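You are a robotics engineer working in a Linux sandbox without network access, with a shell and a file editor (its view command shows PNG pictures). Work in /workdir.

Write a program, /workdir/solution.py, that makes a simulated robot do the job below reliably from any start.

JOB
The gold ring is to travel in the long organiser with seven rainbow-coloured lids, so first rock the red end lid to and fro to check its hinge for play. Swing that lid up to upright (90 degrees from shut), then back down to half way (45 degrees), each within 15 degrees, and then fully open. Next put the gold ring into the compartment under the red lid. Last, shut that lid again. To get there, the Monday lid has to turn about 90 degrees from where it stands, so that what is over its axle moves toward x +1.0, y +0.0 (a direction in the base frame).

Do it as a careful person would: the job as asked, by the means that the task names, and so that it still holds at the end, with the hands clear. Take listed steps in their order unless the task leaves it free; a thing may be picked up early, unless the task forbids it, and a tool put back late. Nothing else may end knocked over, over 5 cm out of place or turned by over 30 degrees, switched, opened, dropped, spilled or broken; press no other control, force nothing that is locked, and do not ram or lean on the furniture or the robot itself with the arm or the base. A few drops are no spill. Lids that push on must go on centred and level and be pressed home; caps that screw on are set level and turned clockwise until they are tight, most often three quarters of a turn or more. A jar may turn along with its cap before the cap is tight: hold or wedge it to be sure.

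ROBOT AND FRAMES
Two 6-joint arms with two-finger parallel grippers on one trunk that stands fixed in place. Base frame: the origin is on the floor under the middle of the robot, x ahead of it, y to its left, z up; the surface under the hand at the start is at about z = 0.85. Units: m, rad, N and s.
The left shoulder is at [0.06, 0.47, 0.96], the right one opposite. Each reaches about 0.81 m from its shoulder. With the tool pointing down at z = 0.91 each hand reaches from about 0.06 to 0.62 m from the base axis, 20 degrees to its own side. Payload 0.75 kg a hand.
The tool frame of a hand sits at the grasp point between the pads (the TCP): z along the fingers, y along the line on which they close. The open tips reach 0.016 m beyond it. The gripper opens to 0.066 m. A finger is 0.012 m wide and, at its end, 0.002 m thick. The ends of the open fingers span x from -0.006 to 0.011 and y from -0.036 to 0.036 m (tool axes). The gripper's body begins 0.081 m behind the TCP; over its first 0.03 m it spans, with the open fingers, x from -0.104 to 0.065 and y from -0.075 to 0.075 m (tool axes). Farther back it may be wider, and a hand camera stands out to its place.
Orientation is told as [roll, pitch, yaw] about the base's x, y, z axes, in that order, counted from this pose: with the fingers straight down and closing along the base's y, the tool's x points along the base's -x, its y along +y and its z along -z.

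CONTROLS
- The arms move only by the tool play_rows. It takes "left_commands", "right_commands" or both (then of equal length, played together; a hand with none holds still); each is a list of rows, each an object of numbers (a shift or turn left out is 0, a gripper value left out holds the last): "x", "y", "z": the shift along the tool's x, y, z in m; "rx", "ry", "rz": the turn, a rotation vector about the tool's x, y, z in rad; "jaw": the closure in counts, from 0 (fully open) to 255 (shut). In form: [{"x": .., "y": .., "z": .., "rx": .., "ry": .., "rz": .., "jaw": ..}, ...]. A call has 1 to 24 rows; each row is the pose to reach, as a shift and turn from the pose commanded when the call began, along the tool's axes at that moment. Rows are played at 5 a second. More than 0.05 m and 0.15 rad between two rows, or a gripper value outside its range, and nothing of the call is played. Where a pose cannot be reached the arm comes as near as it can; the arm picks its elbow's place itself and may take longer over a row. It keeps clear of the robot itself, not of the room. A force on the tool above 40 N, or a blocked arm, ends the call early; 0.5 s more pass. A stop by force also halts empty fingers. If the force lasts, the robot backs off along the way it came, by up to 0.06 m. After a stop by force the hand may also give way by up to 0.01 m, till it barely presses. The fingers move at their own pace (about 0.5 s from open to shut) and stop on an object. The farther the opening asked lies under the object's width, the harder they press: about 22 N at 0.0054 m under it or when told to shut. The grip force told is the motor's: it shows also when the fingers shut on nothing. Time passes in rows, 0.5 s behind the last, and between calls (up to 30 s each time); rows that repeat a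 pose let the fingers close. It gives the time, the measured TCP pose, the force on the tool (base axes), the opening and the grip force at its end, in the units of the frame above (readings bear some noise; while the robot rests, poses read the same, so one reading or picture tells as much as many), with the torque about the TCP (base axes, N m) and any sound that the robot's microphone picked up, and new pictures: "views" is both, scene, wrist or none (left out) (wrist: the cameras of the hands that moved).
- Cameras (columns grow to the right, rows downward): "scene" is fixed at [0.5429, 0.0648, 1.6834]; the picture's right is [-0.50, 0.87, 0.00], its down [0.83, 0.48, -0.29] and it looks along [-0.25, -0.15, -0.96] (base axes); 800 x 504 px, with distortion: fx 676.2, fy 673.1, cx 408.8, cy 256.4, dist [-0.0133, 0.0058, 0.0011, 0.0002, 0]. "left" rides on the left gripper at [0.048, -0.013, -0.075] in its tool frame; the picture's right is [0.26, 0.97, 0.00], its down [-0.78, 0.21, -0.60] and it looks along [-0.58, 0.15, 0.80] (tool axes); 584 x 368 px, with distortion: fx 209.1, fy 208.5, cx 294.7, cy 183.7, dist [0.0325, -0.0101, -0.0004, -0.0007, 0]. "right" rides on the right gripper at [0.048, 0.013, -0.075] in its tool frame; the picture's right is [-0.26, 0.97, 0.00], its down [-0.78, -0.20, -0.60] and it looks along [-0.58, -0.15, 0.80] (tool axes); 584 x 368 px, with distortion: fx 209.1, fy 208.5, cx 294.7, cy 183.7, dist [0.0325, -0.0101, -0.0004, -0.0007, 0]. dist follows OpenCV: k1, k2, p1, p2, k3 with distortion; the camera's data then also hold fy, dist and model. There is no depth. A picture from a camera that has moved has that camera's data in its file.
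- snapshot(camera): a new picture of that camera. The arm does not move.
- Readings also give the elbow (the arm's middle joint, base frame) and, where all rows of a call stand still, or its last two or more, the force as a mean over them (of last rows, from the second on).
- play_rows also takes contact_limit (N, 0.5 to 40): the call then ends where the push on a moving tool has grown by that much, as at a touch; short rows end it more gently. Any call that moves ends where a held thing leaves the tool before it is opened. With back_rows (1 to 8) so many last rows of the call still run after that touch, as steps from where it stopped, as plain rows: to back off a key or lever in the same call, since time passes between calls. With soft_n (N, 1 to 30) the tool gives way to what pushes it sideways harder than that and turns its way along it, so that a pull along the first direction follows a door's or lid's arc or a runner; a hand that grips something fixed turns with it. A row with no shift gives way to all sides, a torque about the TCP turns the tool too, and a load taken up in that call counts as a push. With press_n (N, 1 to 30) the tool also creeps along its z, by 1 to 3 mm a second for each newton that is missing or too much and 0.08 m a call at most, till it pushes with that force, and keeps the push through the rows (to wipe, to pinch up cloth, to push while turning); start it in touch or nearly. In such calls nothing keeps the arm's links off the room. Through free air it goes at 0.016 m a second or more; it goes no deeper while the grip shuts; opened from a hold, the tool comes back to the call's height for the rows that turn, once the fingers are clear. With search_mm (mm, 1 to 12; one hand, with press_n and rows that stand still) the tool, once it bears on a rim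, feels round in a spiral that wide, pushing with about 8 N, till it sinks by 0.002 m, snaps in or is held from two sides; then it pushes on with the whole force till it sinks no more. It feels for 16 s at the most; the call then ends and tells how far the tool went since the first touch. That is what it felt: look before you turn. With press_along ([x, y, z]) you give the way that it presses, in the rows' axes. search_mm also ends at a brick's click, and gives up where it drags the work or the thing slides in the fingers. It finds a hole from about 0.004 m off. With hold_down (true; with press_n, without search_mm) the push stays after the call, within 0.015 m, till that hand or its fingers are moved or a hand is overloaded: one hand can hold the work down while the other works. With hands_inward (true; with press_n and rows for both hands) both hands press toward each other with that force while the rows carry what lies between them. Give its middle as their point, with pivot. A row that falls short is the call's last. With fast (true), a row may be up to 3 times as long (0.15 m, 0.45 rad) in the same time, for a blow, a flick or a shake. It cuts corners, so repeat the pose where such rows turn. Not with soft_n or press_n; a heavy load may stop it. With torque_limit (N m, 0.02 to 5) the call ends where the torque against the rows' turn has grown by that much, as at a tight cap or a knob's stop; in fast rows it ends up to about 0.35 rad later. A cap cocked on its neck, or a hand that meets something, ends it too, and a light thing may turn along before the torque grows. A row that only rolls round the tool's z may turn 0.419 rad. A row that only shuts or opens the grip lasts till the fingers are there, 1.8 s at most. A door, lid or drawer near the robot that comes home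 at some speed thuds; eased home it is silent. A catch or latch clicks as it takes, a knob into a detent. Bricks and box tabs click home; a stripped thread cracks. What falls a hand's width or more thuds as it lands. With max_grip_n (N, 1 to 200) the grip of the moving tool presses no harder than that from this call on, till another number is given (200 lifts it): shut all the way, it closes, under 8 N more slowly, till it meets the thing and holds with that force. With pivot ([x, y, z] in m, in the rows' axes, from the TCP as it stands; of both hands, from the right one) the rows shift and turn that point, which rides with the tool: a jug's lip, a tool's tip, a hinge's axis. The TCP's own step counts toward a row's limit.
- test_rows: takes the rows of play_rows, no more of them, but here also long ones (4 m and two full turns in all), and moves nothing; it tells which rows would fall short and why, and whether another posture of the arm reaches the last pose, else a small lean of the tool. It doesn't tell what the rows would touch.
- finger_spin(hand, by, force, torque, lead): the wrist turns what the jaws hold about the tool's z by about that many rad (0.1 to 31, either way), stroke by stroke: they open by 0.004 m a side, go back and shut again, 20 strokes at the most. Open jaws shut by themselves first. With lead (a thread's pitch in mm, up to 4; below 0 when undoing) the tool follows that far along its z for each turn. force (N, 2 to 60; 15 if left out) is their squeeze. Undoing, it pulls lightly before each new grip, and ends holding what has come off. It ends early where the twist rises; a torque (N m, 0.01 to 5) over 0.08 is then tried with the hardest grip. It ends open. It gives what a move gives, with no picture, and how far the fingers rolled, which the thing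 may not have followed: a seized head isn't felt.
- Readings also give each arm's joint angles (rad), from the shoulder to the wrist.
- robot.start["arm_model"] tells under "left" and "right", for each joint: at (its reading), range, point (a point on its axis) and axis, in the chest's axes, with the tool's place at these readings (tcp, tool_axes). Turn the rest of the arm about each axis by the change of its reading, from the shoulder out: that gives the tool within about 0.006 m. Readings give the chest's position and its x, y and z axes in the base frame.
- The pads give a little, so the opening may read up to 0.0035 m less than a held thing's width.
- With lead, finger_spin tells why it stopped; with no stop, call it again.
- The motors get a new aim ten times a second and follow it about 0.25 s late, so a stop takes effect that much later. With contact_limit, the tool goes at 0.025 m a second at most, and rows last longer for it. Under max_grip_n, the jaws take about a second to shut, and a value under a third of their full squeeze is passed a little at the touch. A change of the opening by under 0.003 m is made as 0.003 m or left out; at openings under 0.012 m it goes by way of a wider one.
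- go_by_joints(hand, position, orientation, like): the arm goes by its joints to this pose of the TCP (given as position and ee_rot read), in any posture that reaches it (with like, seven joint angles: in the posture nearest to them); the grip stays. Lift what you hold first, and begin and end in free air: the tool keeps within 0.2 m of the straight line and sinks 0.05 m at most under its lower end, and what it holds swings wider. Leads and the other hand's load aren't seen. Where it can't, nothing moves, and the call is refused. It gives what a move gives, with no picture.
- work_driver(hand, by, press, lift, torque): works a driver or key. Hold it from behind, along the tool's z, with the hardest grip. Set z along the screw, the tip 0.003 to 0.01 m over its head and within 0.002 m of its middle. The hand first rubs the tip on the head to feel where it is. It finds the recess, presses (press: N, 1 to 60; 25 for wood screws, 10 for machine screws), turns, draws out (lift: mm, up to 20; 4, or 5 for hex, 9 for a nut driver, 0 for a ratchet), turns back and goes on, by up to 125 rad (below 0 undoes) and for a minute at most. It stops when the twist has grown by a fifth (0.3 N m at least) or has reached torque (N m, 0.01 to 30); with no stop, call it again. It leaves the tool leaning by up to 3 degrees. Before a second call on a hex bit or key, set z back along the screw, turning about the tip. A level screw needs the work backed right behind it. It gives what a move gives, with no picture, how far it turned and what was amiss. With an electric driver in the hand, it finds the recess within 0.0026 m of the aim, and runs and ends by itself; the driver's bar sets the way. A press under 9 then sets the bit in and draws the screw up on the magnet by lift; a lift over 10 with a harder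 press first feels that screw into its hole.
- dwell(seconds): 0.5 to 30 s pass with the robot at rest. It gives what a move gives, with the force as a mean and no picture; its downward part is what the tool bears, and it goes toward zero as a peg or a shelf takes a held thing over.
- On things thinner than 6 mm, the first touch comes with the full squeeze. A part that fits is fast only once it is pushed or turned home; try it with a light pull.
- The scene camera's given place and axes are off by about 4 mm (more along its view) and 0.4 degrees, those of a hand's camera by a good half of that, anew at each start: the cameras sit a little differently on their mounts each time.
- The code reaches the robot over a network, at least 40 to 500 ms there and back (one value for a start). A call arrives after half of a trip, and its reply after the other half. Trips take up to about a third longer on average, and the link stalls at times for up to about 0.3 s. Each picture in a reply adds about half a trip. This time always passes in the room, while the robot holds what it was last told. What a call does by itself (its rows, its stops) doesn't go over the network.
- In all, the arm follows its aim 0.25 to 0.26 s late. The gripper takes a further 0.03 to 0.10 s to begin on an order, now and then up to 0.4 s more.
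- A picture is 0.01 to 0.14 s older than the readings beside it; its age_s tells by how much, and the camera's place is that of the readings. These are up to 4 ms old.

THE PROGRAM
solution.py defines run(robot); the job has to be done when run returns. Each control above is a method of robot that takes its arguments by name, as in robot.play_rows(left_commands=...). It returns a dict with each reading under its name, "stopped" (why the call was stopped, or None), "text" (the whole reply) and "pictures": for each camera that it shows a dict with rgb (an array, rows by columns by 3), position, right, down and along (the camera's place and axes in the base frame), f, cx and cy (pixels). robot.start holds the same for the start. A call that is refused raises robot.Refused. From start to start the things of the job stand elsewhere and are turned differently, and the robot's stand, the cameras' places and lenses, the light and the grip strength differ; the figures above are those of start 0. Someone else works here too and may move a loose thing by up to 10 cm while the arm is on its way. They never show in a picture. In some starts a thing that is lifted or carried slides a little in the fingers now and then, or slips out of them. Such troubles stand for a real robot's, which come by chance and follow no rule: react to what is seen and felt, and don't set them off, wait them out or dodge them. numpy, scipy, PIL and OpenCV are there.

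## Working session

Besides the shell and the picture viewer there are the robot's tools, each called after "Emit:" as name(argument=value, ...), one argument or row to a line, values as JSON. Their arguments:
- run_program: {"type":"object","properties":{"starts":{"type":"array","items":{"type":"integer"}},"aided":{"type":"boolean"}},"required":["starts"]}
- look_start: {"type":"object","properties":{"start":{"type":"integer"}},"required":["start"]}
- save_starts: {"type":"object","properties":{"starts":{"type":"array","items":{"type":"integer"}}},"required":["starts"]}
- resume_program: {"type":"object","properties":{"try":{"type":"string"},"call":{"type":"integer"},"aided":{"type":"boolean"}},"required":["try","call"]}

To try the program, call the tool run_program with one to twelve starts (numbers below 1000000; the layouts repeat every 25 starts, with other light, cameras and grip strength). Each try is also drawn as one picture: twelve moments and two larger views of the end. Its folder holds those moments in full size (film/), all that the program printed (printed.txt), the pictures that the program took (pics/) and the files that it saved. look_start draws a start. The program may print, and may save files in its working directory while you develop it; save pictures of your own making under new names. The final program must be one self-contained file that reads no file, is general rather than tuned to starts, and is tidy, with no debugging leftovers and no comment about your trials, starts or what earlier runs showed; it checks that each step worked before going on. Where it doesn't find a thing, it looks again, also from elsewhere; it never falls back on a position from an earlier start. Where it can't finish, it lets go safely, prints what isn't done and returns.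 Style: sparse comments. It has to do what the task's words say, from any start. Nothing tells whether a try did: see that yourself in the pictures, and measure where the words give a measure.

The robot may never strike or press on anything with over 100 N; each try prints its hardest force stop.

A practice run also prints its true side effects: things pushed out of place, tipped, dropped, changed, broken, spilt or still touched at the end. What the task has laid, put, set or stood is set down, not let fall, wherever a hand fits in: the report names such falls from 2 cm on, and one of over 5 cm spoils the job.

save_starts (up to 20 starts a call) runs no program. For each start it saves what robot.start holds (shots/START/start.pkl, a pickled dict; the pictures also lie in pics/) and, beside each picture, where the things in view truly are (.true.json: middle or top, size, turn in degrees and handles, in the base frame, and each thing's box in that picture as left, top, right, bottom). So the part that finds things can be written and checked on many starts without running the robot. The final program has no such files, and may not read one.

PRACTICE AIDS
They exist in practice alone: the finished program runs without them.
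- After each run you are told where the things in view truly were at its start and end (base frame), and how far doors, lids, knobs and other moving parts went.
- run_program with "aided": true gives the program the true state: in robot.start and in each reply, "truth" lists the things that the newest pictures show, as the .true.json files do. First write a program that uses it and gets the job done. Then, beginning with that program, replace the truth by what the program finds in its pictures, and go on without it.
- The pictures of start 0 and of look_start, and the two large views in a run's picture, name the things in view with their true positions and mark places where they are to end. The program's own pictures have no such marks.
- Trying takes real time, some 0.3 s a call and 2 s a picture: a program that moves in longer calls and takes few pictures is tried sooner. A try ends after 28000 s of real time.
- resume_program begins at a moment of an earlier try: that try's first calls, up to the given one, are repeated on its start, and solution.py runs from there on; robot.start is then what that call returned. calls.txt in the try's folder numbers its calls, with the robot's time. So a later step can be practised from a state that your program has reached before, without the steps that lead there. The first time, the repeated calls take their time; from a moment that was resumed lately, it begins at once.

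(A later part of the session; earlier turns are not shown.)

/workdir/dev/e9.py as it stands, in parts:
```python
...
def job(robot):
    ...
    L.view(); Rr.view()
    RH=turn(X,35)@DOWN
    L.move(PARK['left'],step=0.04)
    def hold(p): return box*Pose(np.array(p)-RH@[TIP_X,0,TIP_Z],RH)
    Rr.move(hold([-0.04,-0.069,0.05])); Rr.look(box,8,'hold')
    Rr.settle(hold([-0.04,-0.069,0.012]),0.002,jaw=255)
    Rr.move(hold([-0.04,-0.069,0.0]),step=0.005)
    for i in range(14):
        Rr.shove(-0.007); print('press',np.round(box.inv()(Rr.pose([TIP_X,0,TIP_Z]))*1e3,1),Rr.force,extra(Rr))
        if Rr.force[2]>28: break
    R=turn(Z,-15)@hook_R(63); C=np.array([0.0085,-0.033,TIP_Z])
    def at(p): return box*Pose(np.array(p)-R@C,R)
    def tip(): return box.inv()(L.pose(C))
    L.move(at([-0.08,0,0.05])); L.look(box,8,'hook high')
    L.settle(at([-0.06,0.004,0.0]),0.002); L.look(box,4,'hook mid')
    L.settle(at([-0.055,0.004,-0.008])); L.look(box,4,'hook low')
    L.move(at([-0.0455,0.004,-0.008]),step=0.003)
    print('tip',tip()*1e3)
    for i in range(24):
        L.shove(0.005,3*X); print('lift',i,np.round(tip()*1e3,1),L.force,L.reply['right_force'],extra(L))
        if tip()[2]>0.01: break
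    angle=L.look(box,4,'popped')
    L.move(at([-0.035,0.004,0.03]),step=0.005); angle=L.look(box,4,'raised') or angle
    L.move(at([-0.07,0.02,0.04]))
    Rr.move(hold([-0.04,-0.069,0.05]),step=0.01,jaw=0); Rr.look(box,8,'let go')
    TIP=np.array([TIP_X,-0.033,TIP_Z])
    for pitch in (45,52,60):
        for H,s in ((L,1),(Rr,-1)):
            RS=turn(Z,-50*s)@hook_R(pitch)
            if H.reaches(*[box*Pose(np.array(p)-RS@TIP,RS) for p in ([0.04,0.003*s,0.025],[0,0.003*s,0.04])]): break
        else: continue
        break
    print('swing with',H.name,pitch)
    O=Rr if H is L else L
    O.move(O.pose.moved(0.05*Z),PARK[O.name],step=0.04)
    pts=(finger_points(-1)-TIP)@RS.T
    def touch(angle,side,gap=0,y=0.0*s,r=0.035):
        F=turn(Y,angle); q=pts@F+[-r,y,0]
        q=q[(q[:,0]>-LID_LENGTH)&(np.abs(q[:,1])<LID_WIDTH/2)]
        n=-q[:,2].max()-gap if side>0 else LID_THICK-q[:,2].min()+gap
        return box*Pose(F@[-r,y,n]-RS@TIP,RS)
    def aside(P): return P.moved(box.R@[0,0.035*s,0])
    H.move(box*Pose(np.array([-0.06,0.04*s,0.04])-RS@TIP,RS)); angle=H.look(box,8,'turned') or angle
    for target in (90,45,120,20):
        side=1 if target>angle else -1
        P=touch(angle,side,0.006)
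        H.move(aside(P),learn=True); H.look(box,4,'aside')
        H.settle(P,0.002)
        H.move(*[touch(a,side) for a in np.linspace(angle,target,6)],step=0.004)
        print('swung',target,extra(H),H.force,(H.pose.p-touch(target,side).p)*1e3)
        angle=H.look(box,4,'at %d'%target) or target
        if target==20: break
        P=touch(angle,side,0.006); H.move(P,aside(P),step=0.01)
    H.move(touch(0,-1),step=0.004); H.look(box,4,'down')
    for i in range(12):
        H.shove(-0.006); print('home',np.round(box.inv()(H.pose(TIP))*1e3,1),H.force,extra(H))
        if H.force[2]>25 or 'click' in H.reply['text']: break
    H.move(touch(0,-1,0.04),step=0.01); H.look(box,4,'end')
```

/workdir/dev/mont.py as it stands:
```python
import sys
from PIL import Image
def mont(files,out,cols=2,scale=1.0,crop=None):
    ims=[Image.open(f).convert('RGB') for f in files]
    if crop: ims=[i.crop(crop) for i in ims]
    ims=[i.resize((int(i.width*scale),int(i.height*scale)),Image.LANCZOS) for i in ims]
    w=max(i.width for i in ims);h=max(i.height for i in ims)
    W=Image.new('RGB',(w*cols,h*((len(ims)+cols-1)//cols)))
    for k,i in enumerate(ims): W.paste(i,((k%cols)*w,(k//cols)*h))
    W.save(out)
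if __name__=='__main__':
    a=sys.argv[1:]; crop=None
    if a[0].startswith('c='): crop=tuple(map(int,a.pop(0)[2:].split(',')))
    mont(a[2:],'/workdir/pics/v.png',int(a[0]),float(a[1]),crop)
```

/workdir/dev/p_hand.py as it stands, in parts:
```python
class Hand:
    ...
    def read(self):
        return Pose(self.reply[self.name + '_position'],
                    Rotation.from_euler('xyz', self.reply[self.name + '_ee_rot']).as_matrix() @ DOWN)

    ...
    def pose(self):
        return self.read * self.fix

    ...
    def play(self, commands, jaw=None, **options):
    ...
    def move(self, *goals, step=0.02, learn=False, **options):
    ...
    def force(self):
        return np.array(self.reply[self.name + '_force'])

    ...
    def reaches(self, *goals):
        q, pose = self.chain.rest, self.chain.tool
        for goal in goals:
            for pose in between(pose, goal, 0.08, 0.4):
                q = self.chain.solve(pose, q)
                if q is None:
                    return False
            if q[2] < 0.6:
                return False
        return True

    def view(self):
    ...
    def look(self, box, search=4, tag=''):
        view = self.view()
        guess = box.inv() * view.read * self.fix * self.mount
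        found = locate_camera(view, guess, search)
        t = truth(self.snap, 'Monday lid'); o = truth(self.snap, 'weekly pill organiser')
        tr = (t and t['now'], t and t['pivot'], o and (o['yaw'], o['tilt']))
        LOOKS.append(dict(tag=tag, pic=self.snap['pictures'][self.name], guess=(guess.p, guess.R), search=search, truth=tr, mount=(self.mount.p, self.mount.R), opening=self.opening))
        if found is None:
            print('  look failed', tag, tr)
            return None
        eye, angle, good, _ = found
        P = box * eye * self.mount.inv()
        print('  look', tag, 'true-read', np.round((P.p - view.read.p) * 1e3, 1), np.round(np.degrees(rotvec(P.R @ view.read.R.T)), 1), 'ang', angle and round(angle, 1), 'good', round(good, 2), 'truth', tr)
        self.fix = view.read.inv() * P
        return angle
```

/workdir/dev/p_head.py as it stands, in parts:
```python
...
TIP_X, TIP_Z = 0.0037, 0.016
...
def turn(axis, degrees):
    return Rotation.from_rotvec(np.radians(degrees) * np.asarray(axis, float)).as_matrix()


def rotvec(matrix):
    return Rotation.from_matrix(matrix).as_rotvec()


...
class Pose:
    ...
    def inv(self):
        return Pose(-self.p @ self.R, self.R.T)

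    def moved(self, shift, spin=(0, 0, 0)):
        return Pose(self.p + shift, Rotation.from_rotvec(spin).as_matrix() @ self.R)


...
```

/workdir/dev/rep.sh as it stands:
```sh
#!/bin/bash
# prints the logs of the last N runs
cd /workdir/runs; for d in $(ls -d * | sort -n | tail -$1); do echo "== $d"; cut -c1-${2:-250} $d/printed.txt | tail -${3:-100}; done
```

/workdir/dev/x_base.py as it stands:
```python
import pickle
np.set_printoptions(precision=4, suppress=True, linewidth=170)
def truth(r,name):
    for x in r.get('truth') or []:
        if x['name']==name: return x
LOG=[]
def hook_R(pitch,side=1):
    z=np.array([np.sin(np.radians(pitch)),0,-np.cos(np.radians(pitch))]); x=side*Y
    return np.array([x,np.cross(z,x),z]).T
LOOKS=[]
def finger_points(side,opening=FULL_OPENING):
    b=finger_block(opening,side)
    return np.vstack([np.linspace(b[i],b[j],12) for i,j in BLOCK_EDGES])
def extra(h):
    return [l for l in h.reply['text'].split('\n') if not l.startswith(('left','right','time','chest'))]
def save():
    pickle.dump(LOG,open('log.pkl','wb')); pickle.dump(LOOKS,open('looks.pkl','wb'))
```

```bash
cd /workdir; ls runs/015_start0/pics | grep png | tr '\n' ' '; python3 - <<'E'
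import pickle,numpy as np
L=pickle.load(open('runs/015_start0/log.pkl','rb'))
f=lambda v,w=4:''.join('%*d'%(w,x) for x in np.round(v))
for b in L[-16:]:
    print(b['h'][0],'err',f(b['err']*1e3,3),' q',f(b['q']*100,5),' |moved',f(b['moved']*1e3,5),' |lead',f(b['lead']*1e3),' ',''.join('-0+'[int(w)+1] for w in b['way']))
E
sed -n 48,62p runs/015_start0/calls.txt | cut -c1-200; python3 dev/mont.py 3 0.8 $(ls runs/015_start0/pics/*left.png | tail -9)
```

```text
000_left.png 000_right.png 000_scene.png 001_left.png 002_right.png 006_right.png 018_left.png 020_left.png 025_left.png 041_left.png 044_left.png 047_right.png 051_left.png 053_left.png 057_left.png 061_left.png 068_left.png 072_left.png 077_left.png 080_left.png l err  -1  0  0  q    92   76  106  -10   52 -138  |moved    56   93 -160 -139   38  148  |lead    1  15 -17 -10   3   9   ++--++
l err   0 -3  0  q    89   83   87   -5   63 -146  |moved   -35   76 -189   57  110  -78  |lead   -4   4   7   7 -11  -8   -+-++-
l err  -1 -1 -2  q    85   69  113    0   51 -152  |moved   -36 -139  265   51 -122  -64  |lead   -1 -39  14  -2 -14  -1   --++--
l err  -1 -2  0  q    79   83   88    9   63 -163  |moved   -62  133 -252   84  115 -108  |lead    0  12  -9 -10  -1   4   -+-++-
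l err   2  1  1  q    83   99   56    2   78 -154  |moved    39  165 -320  -67  154   84  |lead    5   7   5 -11 -12   9   ++--++
l err   0  0 -5  q    83  100   56    1   78 -154  |moved     5   10    0  -14   -1    7  |lead    0   0   0   0   0   0   +-+---
l err   0  0-10  q    83  100   58    1   76 -154  |moved     0   -4   21    2  -17   -1  |lead   -2 -25  -1   5   1  -6   --++--
l err   0  0 -5  q    83  100   56    2   77 -154  |moved    -2    2  -19    8   12   -5  |lead   -1 -34  12   2 -15  -6   ---++-
l err  50  0  3  q    83   97   61    1   75 -154  |moved     4  -33   51   -7  -28    7  |lead    0   0   0   0   0   0   +-+--+
l err   1  0 -3  q    81   80   90    8   67 -160  |moved   -26 -165  284   72  -75  -61  |lead    0 -39  11   5  -7  -3   --++--
l err   3  0 -1  q    85   70  112    4   55 -153  |moved    47 -100  219  -45 -124   70  |lead    6 -38  16  -8 -11  15   +-+--+
l err  -2  1 -2  q    91   78   98   -8   58 -141  |moved    55   78 -137 -115   28  116  |lead    3  17 -13  -1   1   0   ++--++
l err   0  0 -1  q    91   79   97   -8   58 -143  |moved     0    7  -15    0    8  -16  |lead   -2  14 -10   7   0  -2   -+-++-
l err   1  0  0  q    86   91   73   -1   70 -152  |moved   -50  123 -240   68  113  -90  |lead   -1   8   2   5  -3   5   -+-++-
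l err   2  1 -4  q    80   80   92   12   66 -163  |moved   -56 -106  192  124  -37 -112  |lead    2 -43  16  -1  -8   4   --++--
l err   1  1 -2  q    75   97   68   16   74 -169  |moved   -49  167 -241   48   76  -63  |lead    3  12 -13  -9   5   9   -+-++-
48 59.6 s snapshot
49 62.1 s play_rows
50 63.7 s play_rows
51 64.0 s snapshot
52 65.5 s play_rows
53 66.9 s play_rows
54 68.1 s play_rows
55 69.0 s play_rows
56 70.3 s play_rows
57 70.5 s snapshot
58 73.1 s play_rows
59 74.5 s play_rows
60 74.7 s snapshot
61 76.5 s play_rows
62 77.4 s play_rows
```

View /workdir/pics/v.png

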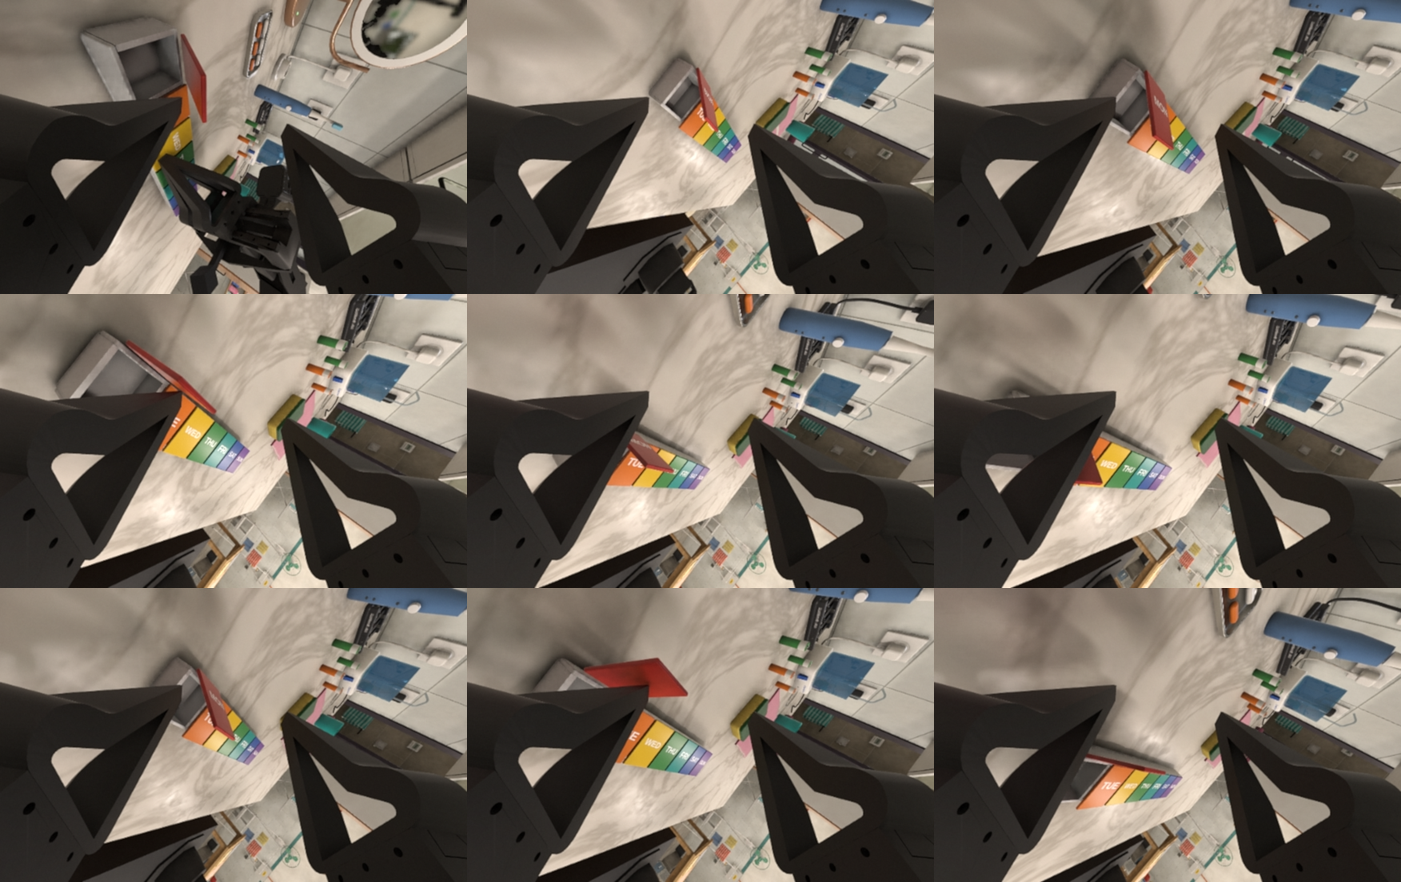

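```bash
cd /workdir/dev; python3 - <<'E'
s=open('p_hand.py').read()
s=s.replace("if q[2] < 0.6:","if q[2] < 0.9:")
s=s.replace("""        print('  look', tag, 'true-read', np.round((P.p - view.read.p) * 1e3, 1), np.round(np.degrees(rotvec(P.R @ view.read.R.T)), 1), 'ang', angle and round(angle, 1), 'good', round(good, 2), 'truth', tr)
        self.fix = view.read.inv() * P
""","""        drift = (P.p - view.read.p) * [1, 1, 0]
        box.p -= drift
        print('  look', tag, 'box', np.round(box.p[:2] * 1e3, 1), 'dz %.1f' % ((P.p - view.read.p)[2] * 1e3), np.round(np.degrees(rotvec(P.R @ view.read.R.T)), 1), 'ang', angle and round(angle, 1), 'good', round(good, 2), 'truth', tr)
        self.fix = view.read.inv() * P.moved(-drift)
""")
open('p_hand.py','w').write(s)
s=open('e9.py').read()
s=s.replace("""    Rr.move(hold([-0.04,-0.069,0.05]),step=0.01,jaw=0); Rr.look(box,8,'let go')
    TIP=np.array([TIP_X,-0.033,TIP_Z])
    for pitch in (45,52,60):
        for H,s in ((L,1),(Rr,-1)):
            RS=turn(Z,-50*s)@hook_R(pitch)
            if H.reaches(*[box*Pose(np.array(p)-RS@TIP,RS) for p in ([0.04,0.003*s,0.025],[0,0.003*s,0.04])]): break
        else: continue
        break
""","""    Rr.move(Rr.pose.moved(0.05*Z),step=0.01); Rr.play([Rr.command]*2,jaw=0); Rr.look(box,8,'let go')
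    for H,s,pitch in ((Rr,-1,45),(Rr,-1,50),(Rr,-1,55),(L,1,45),(L,1,50),(L,1,55)):
        RS=turn(Z,-50*s)@hook_R(pitch,-s); TIP=np.array([TIP_X,0.033*s,TIP_Z])
        if H.reaches(*[box*Pose(np.array(p)-RS@TIP,RS) for p in ([0.045,0.003*s,0.02],[0.03,0.003*s,0.04])]): break
""")
s=s.replace("pts=(finger_points(-1)-TIP)@RS.T","pts=(finger_points(s)-TIP)@RS.T")
s=s.replace("H.move(box*Pose(np.array([-0.06,0.04*s,0.04])-RS@TIP,RS));","H.move(box*Pose(np.array([-0.06,0.04*s,0.09])-RS@TIP,RS),box*Pose(np.array([-0.06,0.04*s,0.05])-RS@TIP,RS));")
s=s.replace("if Rr.force[2]>28","if Rr.force[2]>25").replace("y=0.0*s","y=-0.003*s")
s=s.replace("P=touch(angle,side,0.006); H.move(P,aside(P),step=0.01)","P=touch(angle,side,0.006); H.move(P,aside(P),step=0.01); angle=H.look(box,4,'off') or angle")
s=s.replace("; print('press',np.round(box.inv()(Rr.pose([TIP_X,0,TIP_Z]))*1e3,1),Rr.force,extra(Rr))","")
s=s.replace("print('lift',i,np.round(tip()*1e3,1),L.force,L.reply['right_force'],extra(L))","print('lift',i,np.round(tip()*1e3,1),L.force,extra(L))")
open('e9.py','w').write(s)
E
cat p_head.py p_vision.py p_arm.py p_hand.py x_base.py e9.py > ../solution.py
```

```text
(no output)
```

Emit:
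run_program(
  starts=[0,17],
  aided=true,
)

```text
start 0: the program ran to its end; ended at 119 s after 87 calls; force stops 0; side effects: none; picture: runs/017_start0/film.png
truly, at the start (base frame, m): Monday lid middle [0.477, -0.036, 0.876], turned to -0.0 degrees (shut 0.0, open 120.0); gold ring middle [0.465, 0.117, 0.853], turned 36.0 degrees; Monday compartment top [0.48, -0.036, 0.853], turned -90.0 degrees; Wednesday lid middle [0.477, -0.105, 0.876], turned to -0.0 degrees (shut 0.0, open 120.0); Tuesday lid middle [0.477, -0.071, 0.876], turned to -0.0 degrees (shut 0.0, open 120.0); Thursday lid middle [0.477, -0.14, 0.876], turned to -0.0 degrees (shut 0.0, open 120.0); Friday lid middle [0.477, -0.175, 0.876], turned to -0.0 degrees (shut 0.0, open 120.0); weekly pill organiser middle [0.48, -0.14, 0.862], turned -90.0 degrees; Saturday lid middle [0.477, -0.209, 0.876], turned to -0.0 degrees (shut 0.0, open 120.0); Sunday lid middle [0.477, -0.244, 0.876], turned to -0.0 degrees (shut 0.0, open 120.0); travel bottle cap middle [0.61, 0.18, 0.968], turned -80.0 degrees; mixing cup middle [0.6, 0.07, 0.885], turned -90.0 degrees; travel bottle middle [0.61, 0.18, 0.911], turned -80.0 degrees; hand wash bottle pump middle [0.715, 0.08, 1.009], slid to -0.0 (shut 0.0, open 0.012)
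truly, at the end (base frame, m): Monday lid middle [0.483, -0.006, 0.876], turned to -0.0 degrees (shut 0.0, open 120.0); gold ring middle [0.465, 0.117, 0.853], turned 36.0 degrees; Monday compartment top [0.487, -0.006, 0.853], turned -90.0 degrees; Tuesday lid middle [0.483, -0.041, 0.876], turned to -0.0 degrees (shut 0.0, open 120.0); Wednesday lid middle [0.483, -0.076, 0.876], turned to -0.0 degrees (shut 0.0, open 120.0); Thursday lid middle [0.483, -0.11, 0.876], turned to -0.0 degrees (shut 0.0, open 120.0); weekly pill organiser middle [0.486, -0.11, 0.862], turned -90.0 degrees; mixing cup middle [0.6, 0.07, 0.885], turned -90.0 degrees; Friday lid middle [0.482, -0.145, 0.876], turned to -0.0 degrees (shut 0.0, open 120.0); Saturday lid middle [0.482, -0.179, 0.876], turned to -0.0 degrees (shut 0.0, open 120.0); travel bottle cap middle [0.61, 0.18, 0.968], turned -80.0 degrees; travel bottle middle [0.61, 0.18, 0.911], turned -80.0 degrees; Sunday lid middle [0.482, -0.214, 0.876], turned to -0.0 degrees (shut 0.0, open 120.0); vitamin caplet middle [0.693, -0.045, 0.857], turned -90.0 degrees; vitamin caplet middle [0.693, -0.07, 0.857], turned -90.0 degrees; vitamin caplet middle [0.693, -0.095, 0.857], turned -90.0 degrees
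truly, parts that move: Monday lid turns from 0 (shut) to 120 (open) degrees: -0 at the start, -0 to 120 on the way, -0 at the end; Wednesday lid turns from 0 (shut) to 120 (open) degrees: -0 at the start, -0 to -0 on the way, -0 at the end; Tuesday lid turns from 0 (shut) to 120 (open) degrees: -0 at the start, -0 to -0 on the way, -0 at the end; Thursday lid turns from 0 (shut) to 120 (open) degrees: -0 at the start, -0 to -0 on the way, -0 at the end; Friday lid turns from 0 (shut) to 120 (open) degrees: -0 at the start, -0 to -0 on the way, -0 at the end; Saturday lid turns from 0 (shut) to 120 (open) degrees: -0 at the start, -0 to -0 on the way, -0 at the end; Sunday lid turns from 0 (shut) to 120 (open) degrees: -0 at the start, -0 to -0 on the way, -0 at the end; hand wash bottle pump slides from 0 (shut) to 12 (open) mm: -0 at the start, -0 to -0 on the way, -0 at the end
], (-91.0, 0))
  look raised box [517.7 -24.6] dz 1.7 [ 4.2 -2.5 -1.6] ang 58.6 good 0.71 truth (57.9, [0.513, -0.025, 0.874], (-91.0, 0))
  look let go box [511.7 -25.1] dz -2.7 [-1.4  4.2 -4.1] ang 58.6 good 0.82 truth (57.9, [0.511, -0.025, 0.874], (-90.0, 0))
swing with right 45
  look turned box [511.3 -24.8] dz -2.3 [ 1.7  3.3 -3.6] ang 55.4 good 0.78 truth (57.9, [0.511, -0.025, 0.874], (-90.0, 0))
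  look aside box [510.9 -26.2] dz -3.2 [ 1.4  2.8 -3.8] ang 58.5 good 0.79 truth (57.9, [0.511, -0.025, 0.874], (-90.0, 0))
swung 90 [] [-16.3 -13.   -2. ] [ 1.5218 -0.2689 -0.2723]
  look at 90 box [511.1 -25.7] dz -2.5 [ 2.   3.4 -3.2] ang 95.8 good 0.87 truth (93.8, [0.512, -0.025, 0.874], (-90.0, 0))
  look off box [509.9 -26. ] dz -3.7 [ 1.6  4.2 -3.6] ang 96.7 good 0.71 truth (94.3, [0.512, -0.025, 0.874], (-90.0, 0))
  look aside box [508.7 -25.5] dz -5.8 [ 2.8  6.6 -3.3] ang 96.5 good 0.76 truth (94.3, [0.512, -0.025, 0.874], (-90.0, 0))
swung 45 [] [15.5 14.8 -0.8] [-1.1204  0.8863  2.8589]
  look at 45 box [509.7 -24.3] dz -1.7 [ 2.5  3.4 -3.7] ang 47.1 good 0.72 truth (45.7, [0.511, -0.024, 0.874], (-90.0, 0))
  look off box [509.6 -25.4] dz -3.8 [ 1.3  3.7 -3.9] ang 46.5 good 0.79 truth (45.7, [0.511, -0.024, 0.874], (-90.0, 0))
  look aside box [511.7 -24.6] dz -2.8 [ 2.1  2.9 -3.5] ang 46.3 good 0.79 truth (45.7, [0.511, -0.024, 0.874], (-90.0, 0))
swung 120 [] [-17.3 -13.9  -2.1] [1.1906 1.0844 0.104 ]
  look at 120 box [515.4 -25.1] dz -3.4 [ 1.5  1.1 -3.3] ang 124.6 good 0.86 truth (120.0, [0.514, -0.024, 0.874], (-91.0, 3))
  look off box [511.2 -25.5] dz -5.8 [ 1.   6.  -2.9] ang 124.0 good 0.72 truth (120.0, [0.515, -0.024, 0.874], (-91.0, 0))
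  look failed aside (120.0, [0.515, -0.024, 0.874], (-91.0, 0))
swung 20 [] [14.9 14.  -3.2] [-1.3803 -1.4973 -0.5663]
  look at 20 box [508.5 -11.6] dz -3.9 [ 1.2  2.8 -6.2] ang 17.9 good 0.89 truth (18.2, [0.509, -0.01, 0.874], (-88.0, 0))
  look down box [509.2 -11. ] dz -3.5 [ 1.6  2.5 -5.7] ang 4.3 good 0.9 truth (4.3, [0.509, -0.01, 0.874], (-88.0, 0))
home [-31.4   3.8   8.8] [1.6 2.5 8.1] []
home [-30.3   4.8   7.9] [-2.5 -2.  10.4] []
home [-29.1   6.2   7.4] [ 1.6 -0.2 14.1] []
home [-28.2   7.4   6.9] [ 1.6  1.4 14.8] []
home [-27.2   8.5   5. ] [ 1.4  0.6 17.3] []
home [-25.7   9.6   4.6] [-4.3 -5.6 19.6] []
home [-24.4  10.7   4. ] [ 1.3 -1.  22.1] ['heard: click']
  look end box [509.1  -6.2] dz -3.5 [ 1.5  3.5 -3.8] ang 0.9 good 0.85 truth (-0.0, [0.51, -0.007, 0.874], (-90.0, 0))

start 17: the program ran to its end; ended at 125 s after 93 calls; force stops 0; side effects: pill box was pushed out of place; pill box mon is still touched; picture: runs/017_start17/film.png
truly, at the start (base frame, m): Monday lid middle [0.527, 0.014, 0.876], turned to -0.0 degrees (shut 0.0, open 120.0); gold ring middle [0.523, 0.136, 0.853], turned -21.0 degrees; Monday compartment top [0.53, 0.014, 0.853], turned -90.0 degrees; Thursday lid middle [0.527, -0.09, 0.876], turned to -0.0 degrees (shut 0.0, open 120.0); Wednesday lid middle [0.527, -0.056, 0.876], turned to -0.0 degrees (shut 0.0, open 120.0); Friday lid middle [0.527, -0.125, 0.876], turned to -0.0 degrees (shut 0.0, open 120.0); Tuesday lid middle [0.527, -0.021, 0.876], turned to -0.0 degrees (shut 0.0, open 120.0); Saturday lid middle [0.527, -0.159, 0.876], turned to -0.0 degrees (shut 0.0, open 120.0); weekly pill organiser middle [0.53, -0.09, 0.862], turned -90.0 degrees; Sunday lid middle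 [0.527, -0.194, 0.876], turned to -0.0 degrees (shut 0.0, open 120.0); travel bottle cap middle [0.66, 0.23, 0.968], turned -80.0 degrees; mixing cup middle [0.65, 0.12, 0.885], turned -90.0 degrees; travel bottle middle [0.66, 0.23, 0.911], turned -80.0 degrees; measuring jug middle [0.68, 0.38, 0.922], turned 110.0 degrees
truly, at the end (base frame, m): Monday lid middle [0.546, 0.023, 0.91], turned to 0.0 degrees (shut 0.0, open 120.0); gold ring middle [0.523, 0.136, 0.853], turned -21.0 degrees; Monday compartment top [0.547, 0.027, 0.887], turned -97.0 degrees; Tuesday lid middle [0.542, -0.01, 0.905], turned to -0.0 degrees (shut 0.0, open 120.0); Wednesday lid middle [0.537, -0.044, 0.9], turned to -0.0 degrees (shut 0.0, open 120.0); Thursday lid middle [0.533, -0.078, 0.895], turned to -0.0 degrees (shut 0.0, open 120.0); weekly pill organiser middle [0.535, -0.077, 0.881], turned -97.0 degrees; Friday lid middle [0.528, -0.112, 0.89], turned to -0.0 degrees (shut 0.0, open 120.0); mixing cup middle [0.654, 0.12, 0.885], turned -88.0 degrees; Saturday lid middle [0.524, -0.146, 0.886], turned to -0.0 degrees (shut 0.0, open 120.0); Sunday lid middle [0.52, -0.18, 0.881], turned to -0.0 degrees (shut 0.0, open 120.0); vitamin caplet middle [0.743, 0.005, 0.857], turned -90.0 degrees; vitamin caplet middle [0.743, -0.02, 0.857], turned -90.0 degrees; vitamin caplet middle [0.743, -0.045, 0.857], turned -90.0 degrees; tablet dish middle [0.755, -0.02, 0.855], turned -90.0 degrees; calcium caplet middle [0.767, 0.005, 0.857], turned -90.0 degrees
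truly, parts that move: Monday lid turns from 0 (shut) to 120 (open) degrees: -0 at the start, -0 to 120 on the way, 0 at the end; Thursday lid turns from 0 (shut) to 120 (open) degrees: -0 at the start, -0 to -0 on the way, -0 at the end; Wednesday lid turns from 0 (shut) to 120 (open) degrees: -0 at the start, -0 to -0 on the way, -0 at the end; Friday lid turns from 0 (shut) to 120 (open) degrees: -0 at the start, -0 to -0 on the way, -0 at the end; Tuesday lid turns from 0 (shut) to 120 (open) degrees: -0 at the start, -0 to -0 on the way, -0 at the end; Saturday lid turns from 0 (shut) to 120 (open) degrees: -0 at the start, -0 to -0 on the way, -0 at the end; Sunday lid turns from 0 (shut) to 120 (open) degrees: -0 at the start, -0 to -0 on the way, -0 at the end; hand wash bottle pump slides from 0 (shut) to 12 (open) mm: -0 at the start, -0 to -0 on the way, -0 at the end
2.9  24. ] [ 0.8  0.1 -7. ] []
  look popped box [557.9   8. ] dz 3.0 [-2.1  1.8  5.7] ang 46.6 good 0.67 truth (45.0, [0.566, 0.02, 0.874], (-91.0, 0))
  look raised box [558.8   5.1] dz 2.1 [-2.8  1.7  5.8] ang 45.1 good 0.6 truth (45.0, [0.566, 0.02, 0.874], (-91.0, 0))
  look let go box [562.3  23.7] dz 5.6 [1.7 1.3 0.6] ang 45.9 good 0.79 truth (45.0, [0.565, 0.02, 0.874], (-91.0, 0))
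swing with left 55
  look turned box [564.   15.4] dz 4.6 [-1.6  4.1  4.1] ang 46.7 good 0.74 truth (45.0, [0.565, 0.02, 0.874], (-91.0, 0))
  look aside box [561.1  15.7] dz 5.9 [-3.5  5.2  2.7] ang 47.9 good 0.82 truth (45.0, [0.565, 0.02, 0.874], (-91.0, 0))
swung 90 [] [-16.6  10.9   1.1] [-0.3325  2.1155 -3.197 ]
  look at 90 box [562.3  14. ] dz 1.8 [-2.2  3.6  3.6] ang 96.1 good 0.78 truth (92.4, [0.567, 0.02, 0.874], (-92.0, 0))
  look failed off (94.2, [0.567, 0.02, 0.874], (-92.0, 0))
  look failed aside (94.2, [0.567, 0.02, 0.874], (-92.0, 0))
swung 45 [] [ 18.  -12.8  -4.2] [-2.167   0.6052 -2.6535]
  look at 45 box [558.7  11.9] dz 2.7 [-3.2  4.2  2.2] ang 40.7 good 0.75 truth (39.2, [0.564, 0.018, 0.874], (-91.0, 0))
  look failed off (38.8, [0.564, 0.018, 0.874], (-91.0, 0))
  look aside box [562.9  12.5] dz 15.1 [0.4 4.8 2.2] ang 44.7 good 0.7 truth (38.8, [0.564, 0.018, 0.874], (-91.0, 0))
swung 120 [] [-17.   10.6   2.9] [ 0.8671 -1.5097  1.3017]
  look at 120 box [577.7   9.8] dz 1.3 [-5.3 -3.7  3.8] ang 126.4 good 0.68 truth (120.0, [0.576, 0.018, 0.874], (-93.0, 8))
  look failed off (119.9, [0.581, 0.017, 0.874], (-95.0, 0))
  look failed aside (119.9, [0.581, 0.017, 0.874], (-95.0, 0))
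swung 20 [] [ 20.4 -14.6  -3.1] [-0.8996  0.2829 -1.7611]
  look at 20 box [575.5   5. ] dz 3.1 [-3.2  4.5  6.8] ang 18.2 good 0.79 truth (17.9, [0.58, 0.01, 0.874], (-96.0, 0))
  look down box [575.4   6.2] dz 3.6 [-2.8  4.   7.1] ang 5.0 good 0.7 truth (4.4, [0.58, 0.009, 0.874], (-96.0, 0))
home [-34.   -6.   12.1] [ 5.2 -3.4  0.2] []
home [-32.7  -7.5  14.1] [ 5.1 -2.7  3.5] []
home [-31.9  -8.6  15.2] [ 2.8 -0.7  5.1] []
home [-31.5  -8.7  10.3] [ 2.5 -0.6  5.4] []
home [-30.6  -9.3   9.3] [0.1 1.2 7.6] []
home [-29.7  -9.9   8.5] [-5.3  5.5  9.7] []
home [-28.7 -11.3   7.8] [ 0.7  1.5 10.5] []
home [-27.9 -11.7   6.7] [-1.3  2.2 12.8] []
home [-26.6 -12.5   5.9] [-0.1  2.5 13.3] []
home [-26.  -13.    3.8] [-1.6  3.1 15.1] ['heard: click']
  look end box [572.1  11.5] dz -28.3 [-11.1  -1.5   8.1] ang 0.2 good 0.7 truth (0.0, [0.572, 0.021, 0.905], (-97.0, 10))
```

```bash
cd /workdir; dev/rep.sh 2 150
```

```text
== 017_start0
mount left [ 2.7947  1.1192 -3.5433]
mount right [-3.1319 -2.1895  2.507 ]
  look hold box [504.1 -35.3] dz -2.6 [-1.3  3.5 -4.6] ang 0.5 good 0.91 truth (-0.0, [0.503, -0.036, 0.874], (-90.0, 0))
  look hook high box [517.1 -24.6] dz 1.4 [ 4.3 -2.2 -1.8] ang 0.5 good 0.76 truth (-0.0, [0.512, -0.026, 0.874], (-90.0, 0))
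  look hook mid box [517.1 -24.9] dz 2.2 [ 4.5 -1.4 -1.6] ang 0.6 good 0.65 truth (-0.0, [0.512, -0.026, 0.874], (-90.0, 0))
  look hook low box [516.5 -24.2] dz 0.8 [ 4.3 -1.9 -1.8] ang 0.4 good 0.62 truth (-0.0, [0.512, -0.026, 0.874], (-90.0, 0))
tip [-48.3503   3.4329 -10.7241]
lift 0 [-48.3   3.8 -11. ] [-2.  -0.7  0.2] []
lift 1 [-48.    5.4 -12.1] [ 0.6 -3.4 -2.9] []
lift 2 [-48.4   7.1 -13.5] [-3.9  5.1 -4.3] []
lift 3 [-48.5   7.8 -13.9] [ 1.2 -1.7 -6.7] []
lift 4 [-48.8   8.5 -12.7] [-0.1  0.6 -8.6] []
lift 5 [-47.9   7.3  -7.8] [-0.5  0.1 -8.7] []
lift 6 [-48.1   7.6  -3.4] [ 2.  -0.4 -9.3] []
lift 7 [-48.6   7.8  -3. ] [  0.6   0.7 -11.6] []
lift 8 [-48.9   8.   -2.5] [  0.3  -0.7 -13.3] []
lift 9 [-49.9   9.   -1.7] [  1.2  -0.7 -15.5] []
lift 10 [-50.3   9.1  -1.1] [  0.4   0.4 -16.8] []
lift 11 [-46.3   6.5  22.3] [ 0.2  0.7 -8. ] []
  look popped box [517.7 -24.7] dz 2.7 [ 4.4 -1.8 -1.7] ang 59.6 good 0.63 truth (57.9, [0.513, -0.025, 0.874], (-91.0, 0))
  look raised box [517.7 -24.6] dz 1.7 [ 4.2 -2.5 -1.6] ang 58.6 good 0.71 truth (57.9, [0.513, -0.025, 0.874], (-91.0, 0))
  look let go box [511.7 -25.1] dz -2.7 [-1.4  4.2 -4.1] ang 58.6 good 0.82 truth (57.9, [0.511, -0.025, 0.874], (-90.0, 0))
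swing with right 45
  look turned box [511.3 -24.8] dz -2.3 [ 1.7  3.3 -3.6] ang 55.4 good 0.78 truth (57.9, [0.511, -0.025, 0.874], (-90.0, 0))
  look aside box [510.9 -26.2] dz -3.2 [ 1.4  2.8 -3.8] ang 58.5 good 0.79 truth (57.9, [0.511, -0.025, 0.874], (-90.0, 0))
swung 90 [] [-16.3 -13.   -2. ] [ 1.5218 -0.2689 -0.2723]
  look at 90 box [511.1 -25.7] dz -2.5 [ 2.   3.4 -3.2] ang 95.8 good 0.87 truth (93.8, [0.512, -0.025, 0.874], (-90.0, 0))
  look off box [509.9 -26. ] dz -3.7 [ 1.6  4.2 -3.6] ang 96.7 good 0.71 truth (94.3, [0.512, -0.025, 0.874], (-90.0, 0))
  look aside box [508.7 -25.5] dz -5.8 [ 2.8  6.6 -3.3] ang 96.5 good 0.76 truth (94.3, [0.512, -0.025, 0.874], (-90.0, 0))
swung 45 [] [15.5 14.8 -0.8] [-1.1204  0.8863  2.8589]
  look at 45 box [509.7 -24.3] dz -1.7 [ 2.5  3.4 -3.7] ang 47.1 good 0.72 truth (45.7, [0.511, -0.024, 0.874], (-90.0, 0))
  look off box [509.6 -25.4] dz -3.8 [ 1.3  3.7 -3.9] ang 46.5 good 0.79 truth (45.7, [0.511, -0.024, 0.874], (-90.0, 0))
  look aside box [511.7 -24.6] dz -2.8 [ 2.1  2.9 -3.5] ang 46.3 good 0.79 truth (45.7, [0.511, -0.024, 0.874], (-90.0, 0))
swung 120 [] [-17.3 -13.9  -2.1] [1.1906 1.0844 0.104 ]
  look at 120 box [515.4 -25.1] dz -3.4 [ 1.5  1.1 -3.3] ang 124.6 good 0.86 truth (120.0, [0.514, -0.024, 0.874], (-91.0, 3))
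  look off box [511.2 -25.5] dz -5.8 [ 1.   6.  -2.9] ang 124.0 good 0.72 truth (120.0, [0.515, -0.024, 0.874], (-91.0, 0))
  look failed aside (120.0, [0.515, -0.024, 0.874], (-91.0, 0))
swung 20 [] [14.9 14.  -3.2] [-1.3803 -1.4973 -0.5663]
  look at 20 box [508.5 -11.6] dz -3.9 [ 1.2  2.8 -6.2] ang 17.9 good 0.89 truth (18.2, [0.509, -0.01, 0.874], (-88.0, 0))
  look down box [509.2 -11. ] dz -3.5 [ 1.6  2.5 -5.7] ang 4.3 good 0.9 truth (4.3, [0.509, -0.01, 0.874], (-88.0, 0))
home [-31.4   3.8   8.8] [1.6 2.5 8.1] []
home [-30.3   4.8   7.9] [-2.5 -2.  10.4] []
home [-29.1   6.2   7.4] [ 1.6 -0.2 14.1] []
home [-28.2   7.4   6.9] [ 1.6  1.4 14.8] []
home [-27.2   8.5   5. ] [ 1.4  0.6 17.3] []
home [-25.7   9.6   4.6] [-4.3 -5.6 19.6] []
home [-24.4  10.7   4. ] [ 1.3 -1.  22.1] ['heard: click']
  look end box [509.1  -6.2] dz -3.5 [ 1.5  3.5 -3.8] ang 0.9 good 0.85 truth (-0.0, [0.51, -0.007, 0.874], (-90.0, 0))
== 017_start17
mount left [ 3.0597 -0.4992  0.5108]
mount right [-1.2355  0.7221  2.2826]
  look hold box [552.6  15.7] dz 5.6 [ 1.7  1.2 -0.7] ang 0.4 good 0.86 truth (-0.0, [0.554, 0.014, 0.874], (-90.0, 0))
  look hook high box [556.9   8.1] dz 2.9 [-1.9  2.1  4.8] ang 0.7 good 0.7 truth (-0.0, [0.562, 0.021, 0.874], (-91.0, 0))
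  look hook mid box [555.7   6.3] dz 4.9 [-1.9  2.7  5.2] ang 1.3 good 0.62 truth (0.0, [0.563, 0.021, 0.874], (-91.0, 0))
  look hook low box [557.2   6.5] dz 4.7 [-1.6  2.8  6. ] ang 1.7 good 0.61 truth (-0.0, [0.565, 0.02, 0.874], (-91.0, 0))
tip [-49.8608   0.8943  -9.2565]
lift 0 [-49.7   1.3  -9.5] [-2.9 -3.  -0.8] []
lift 1 [-49.7   3.4 -10.6] [ 0.8 -6.3 -4. ] []
lift 2 [-49.7   4.8 -13.1] [-1.2 -3.7 -5.3] []
lift 3 [-49.5   6.8 -14.2] [-0.9 -2.2 -8.1] []
lift 4 [-49.2   6.8 -11.3] [-3.2 -1.2 -8.9] []
lift 5 [-49.    6.3  -6.9] [-3.  -0.1 -8.1] []
lift 6 [-48.9   6.1  -1.4] [-2.5  0.3 -9. ] []
lift 7 [-49.    6.    0.9] [-1.4 -1.2 -9.1] []
lift 8 [-49.2   6.5   1.5] [  3.2  -7.7 -12.5] []
lift 9 [-49.5   6.9   2. ] [ -1.5  -1.2 -13.3] []
lift 10 [-49.8   7.    2.6] [  1.5  -2.4 -14.5] []
lift 11 [-46.    2.9  24. ] [ 0.8  0.1 -7. ] []
  look popped box [557.9   8. ] dz 3.0 [-2.1  1.8  5.7] ang 46.6 good 0.67 truth (45.0, [0.566, 0.02, 0.874], (-91.0, 0))
  look raised box [558.8   5.1] dz 2.1 [-2.8  1.7  5.8] ang 45.1 good 0.6 truth (45.0, [0.566, 0.02, 0.874], (-91.0, 0))
  look let go box [562.3  23.7] dz 5.6 [1.7 1.3 0.6] ang 45.9 good 0.79 truth (45.0, [0.565, 0.02, 0.874], (-91.0, 0))
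swing with left 55
  look turned box [564.   15.4] dz 4.6 [-1.6  4.1  4.1] ang 46.7 good 0.74 truth (45.0, [0.565, 0.02, 0.874], (-91.0, 0))
  look aside box [561.1  15.7] dz 5.9 [-3.5  5.2  2.7] ang 47.9 good 0.82 truth (45.0, [0.565, 0.02, 0.874], (-91.0, 0))
swung 90 [] [-16.6  10.9   1.1] [-0.3325  2.1155 -3.197 ]
  look at 90 box [562.3  14. ] dz 1.8 [-2.2  3.6  3.6] ang 96.1 good 0.78 truth (92.4, [0.567, 0.02, 0.874], (-92.0, 0))
  look failed off (94.2, [0.567, 0.02, 0.874], (-92.0, 0))
  look failed aside (94.2, [0.567, 0.02, 0.874], (-92.0, 0))
swung 45 [] [ 18.  -12.8  -4.2] [-2.167   0.6052 -2.6535]
  look at 45 box [558.7  11.9] dz 2.7 [-3.2  4.2  2.2] ang 40.7 good 0.75 truth (39.2, [0.564, 0.018, 0.874], (-91.0, 0))
  look failed off (38.8, [0.564, 0.018, 0.874], (-91.0, 0))
  look aside box [562.9  12.5] dz 15.1 [0.4 4.8 2.2] ang 44.7 good 0.7 truth (38.8, [0.564, 0.018, 0.874], (-91.0, 0))
swung 120 [] [-17.   10.6   2.9] [ 0.8671 -1.5097  1.3017]
  look at 120 box [577.7   9.8] dz 1.3 [-5.3 -3.7  3.8] ang 126.4 good 0.68 truth (120.0, [0.576, 0.018, 0.874], (-93.0, 8))
  look failed off (119.9, [0.581, 0.017, 0.874], (-95.0, 0))
  look failed aside (119.9, [0.581, 0.017, 0.874], (-95.0, 0))
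swung 20 [] [ 20.4 -14.6  -3.1] [-0.8996  0.2829 -1.7611]
  look at 20 box [575.5   5. ] dz 3.1 [-3.2  4.5  6.8] ang 18.2 good 0.79 truth (17.9, [0.58, 0.01, 0.874], (-96.0, 0))
  look down box [575.4   6.2] dz 3.6 [-2.8  4.   7.1] ang 5.0 good 0.7 truth (4.4, [0.58, 0.009, 0.874], (-96.0, 0))
home [-34.   -6.   12.1] [ 5.2 -3.4  0.2] []
home [-32.7  -7.5  14.1] [ 5.1 -2.7  3.5] []
home [-31.9  -8.6  15.2] [ 2.8 -0.7  5.1] []
home [-31.5  -8.7  10.3] [ 2.5 -0.6  5.4] []
home [-30.6  -9.3   9.3] [0.1 1.2 7.6] []
home [-29.7  -9.9   8.5] [-5.3  5.5  9.7] []
home [-28.7 -11.3   7.8] [ 0.7  1.5 10.5] []
home [-27.9 -11.7   6.7] [-1.3  2.2 12.8] []
home [-26.6 -12.5   5.9] [-0.1  2.5 13.3] []
home [-26.  -13.    3.8] [-1.6  3.1 15.1] ['heard: click']
  look end box [572.1  11.5] dz -28.3 [-11.1  -1.5   8.1] ang 0.2 good 0.7 truth (0.0, [0.572, 0.021, 0.905], (-97.0, 10))
```

View /workdir/runs/017_start17/film.png

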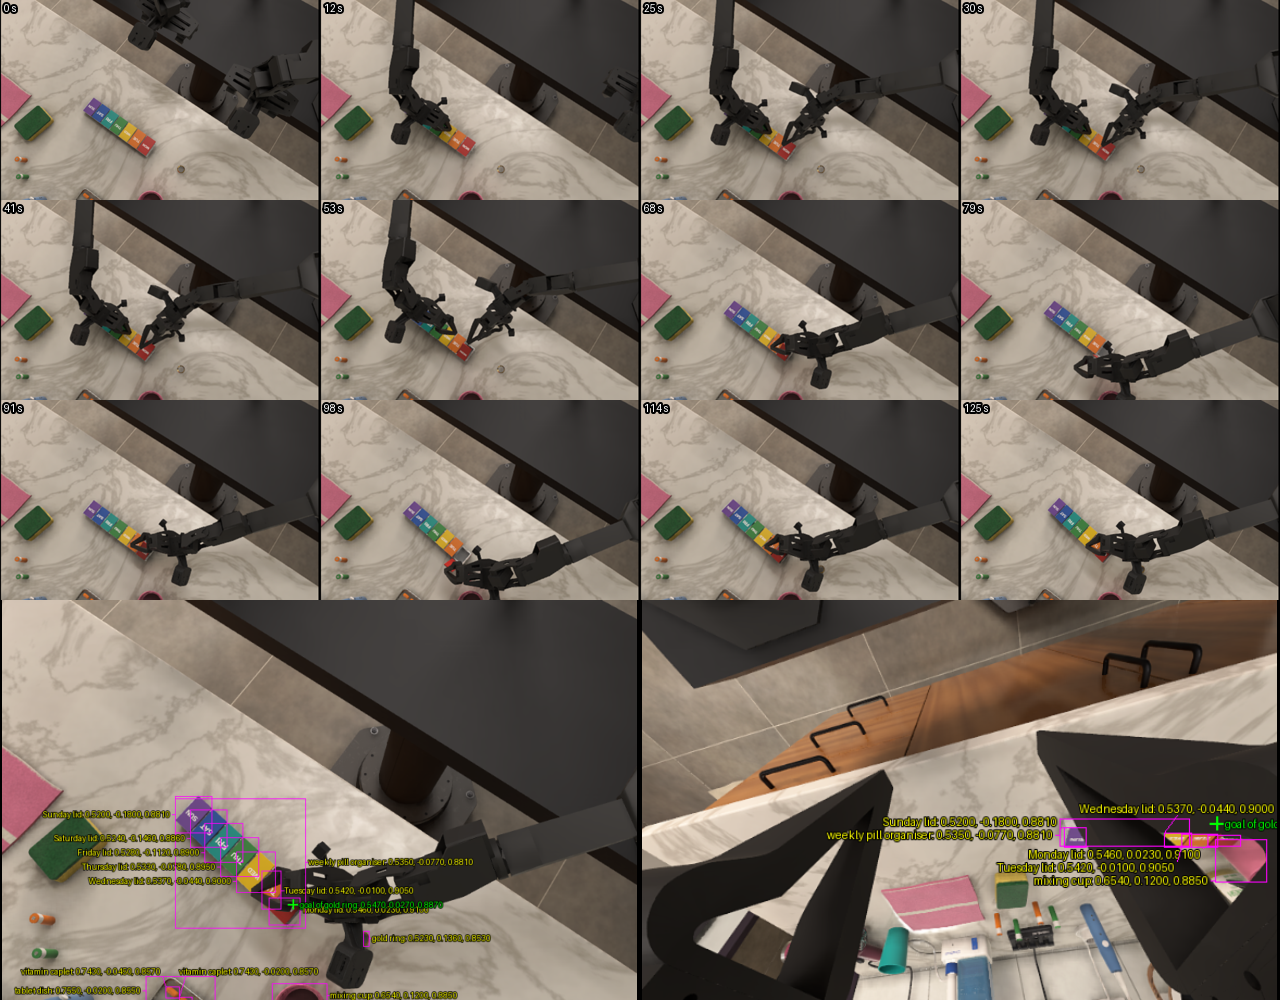

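```bash
cd /workdir; python3 dev/mont.py 3 0.8 $(ls runs/017_start17/pics/*left.png | tail -12)
```

```text
(no output)
```

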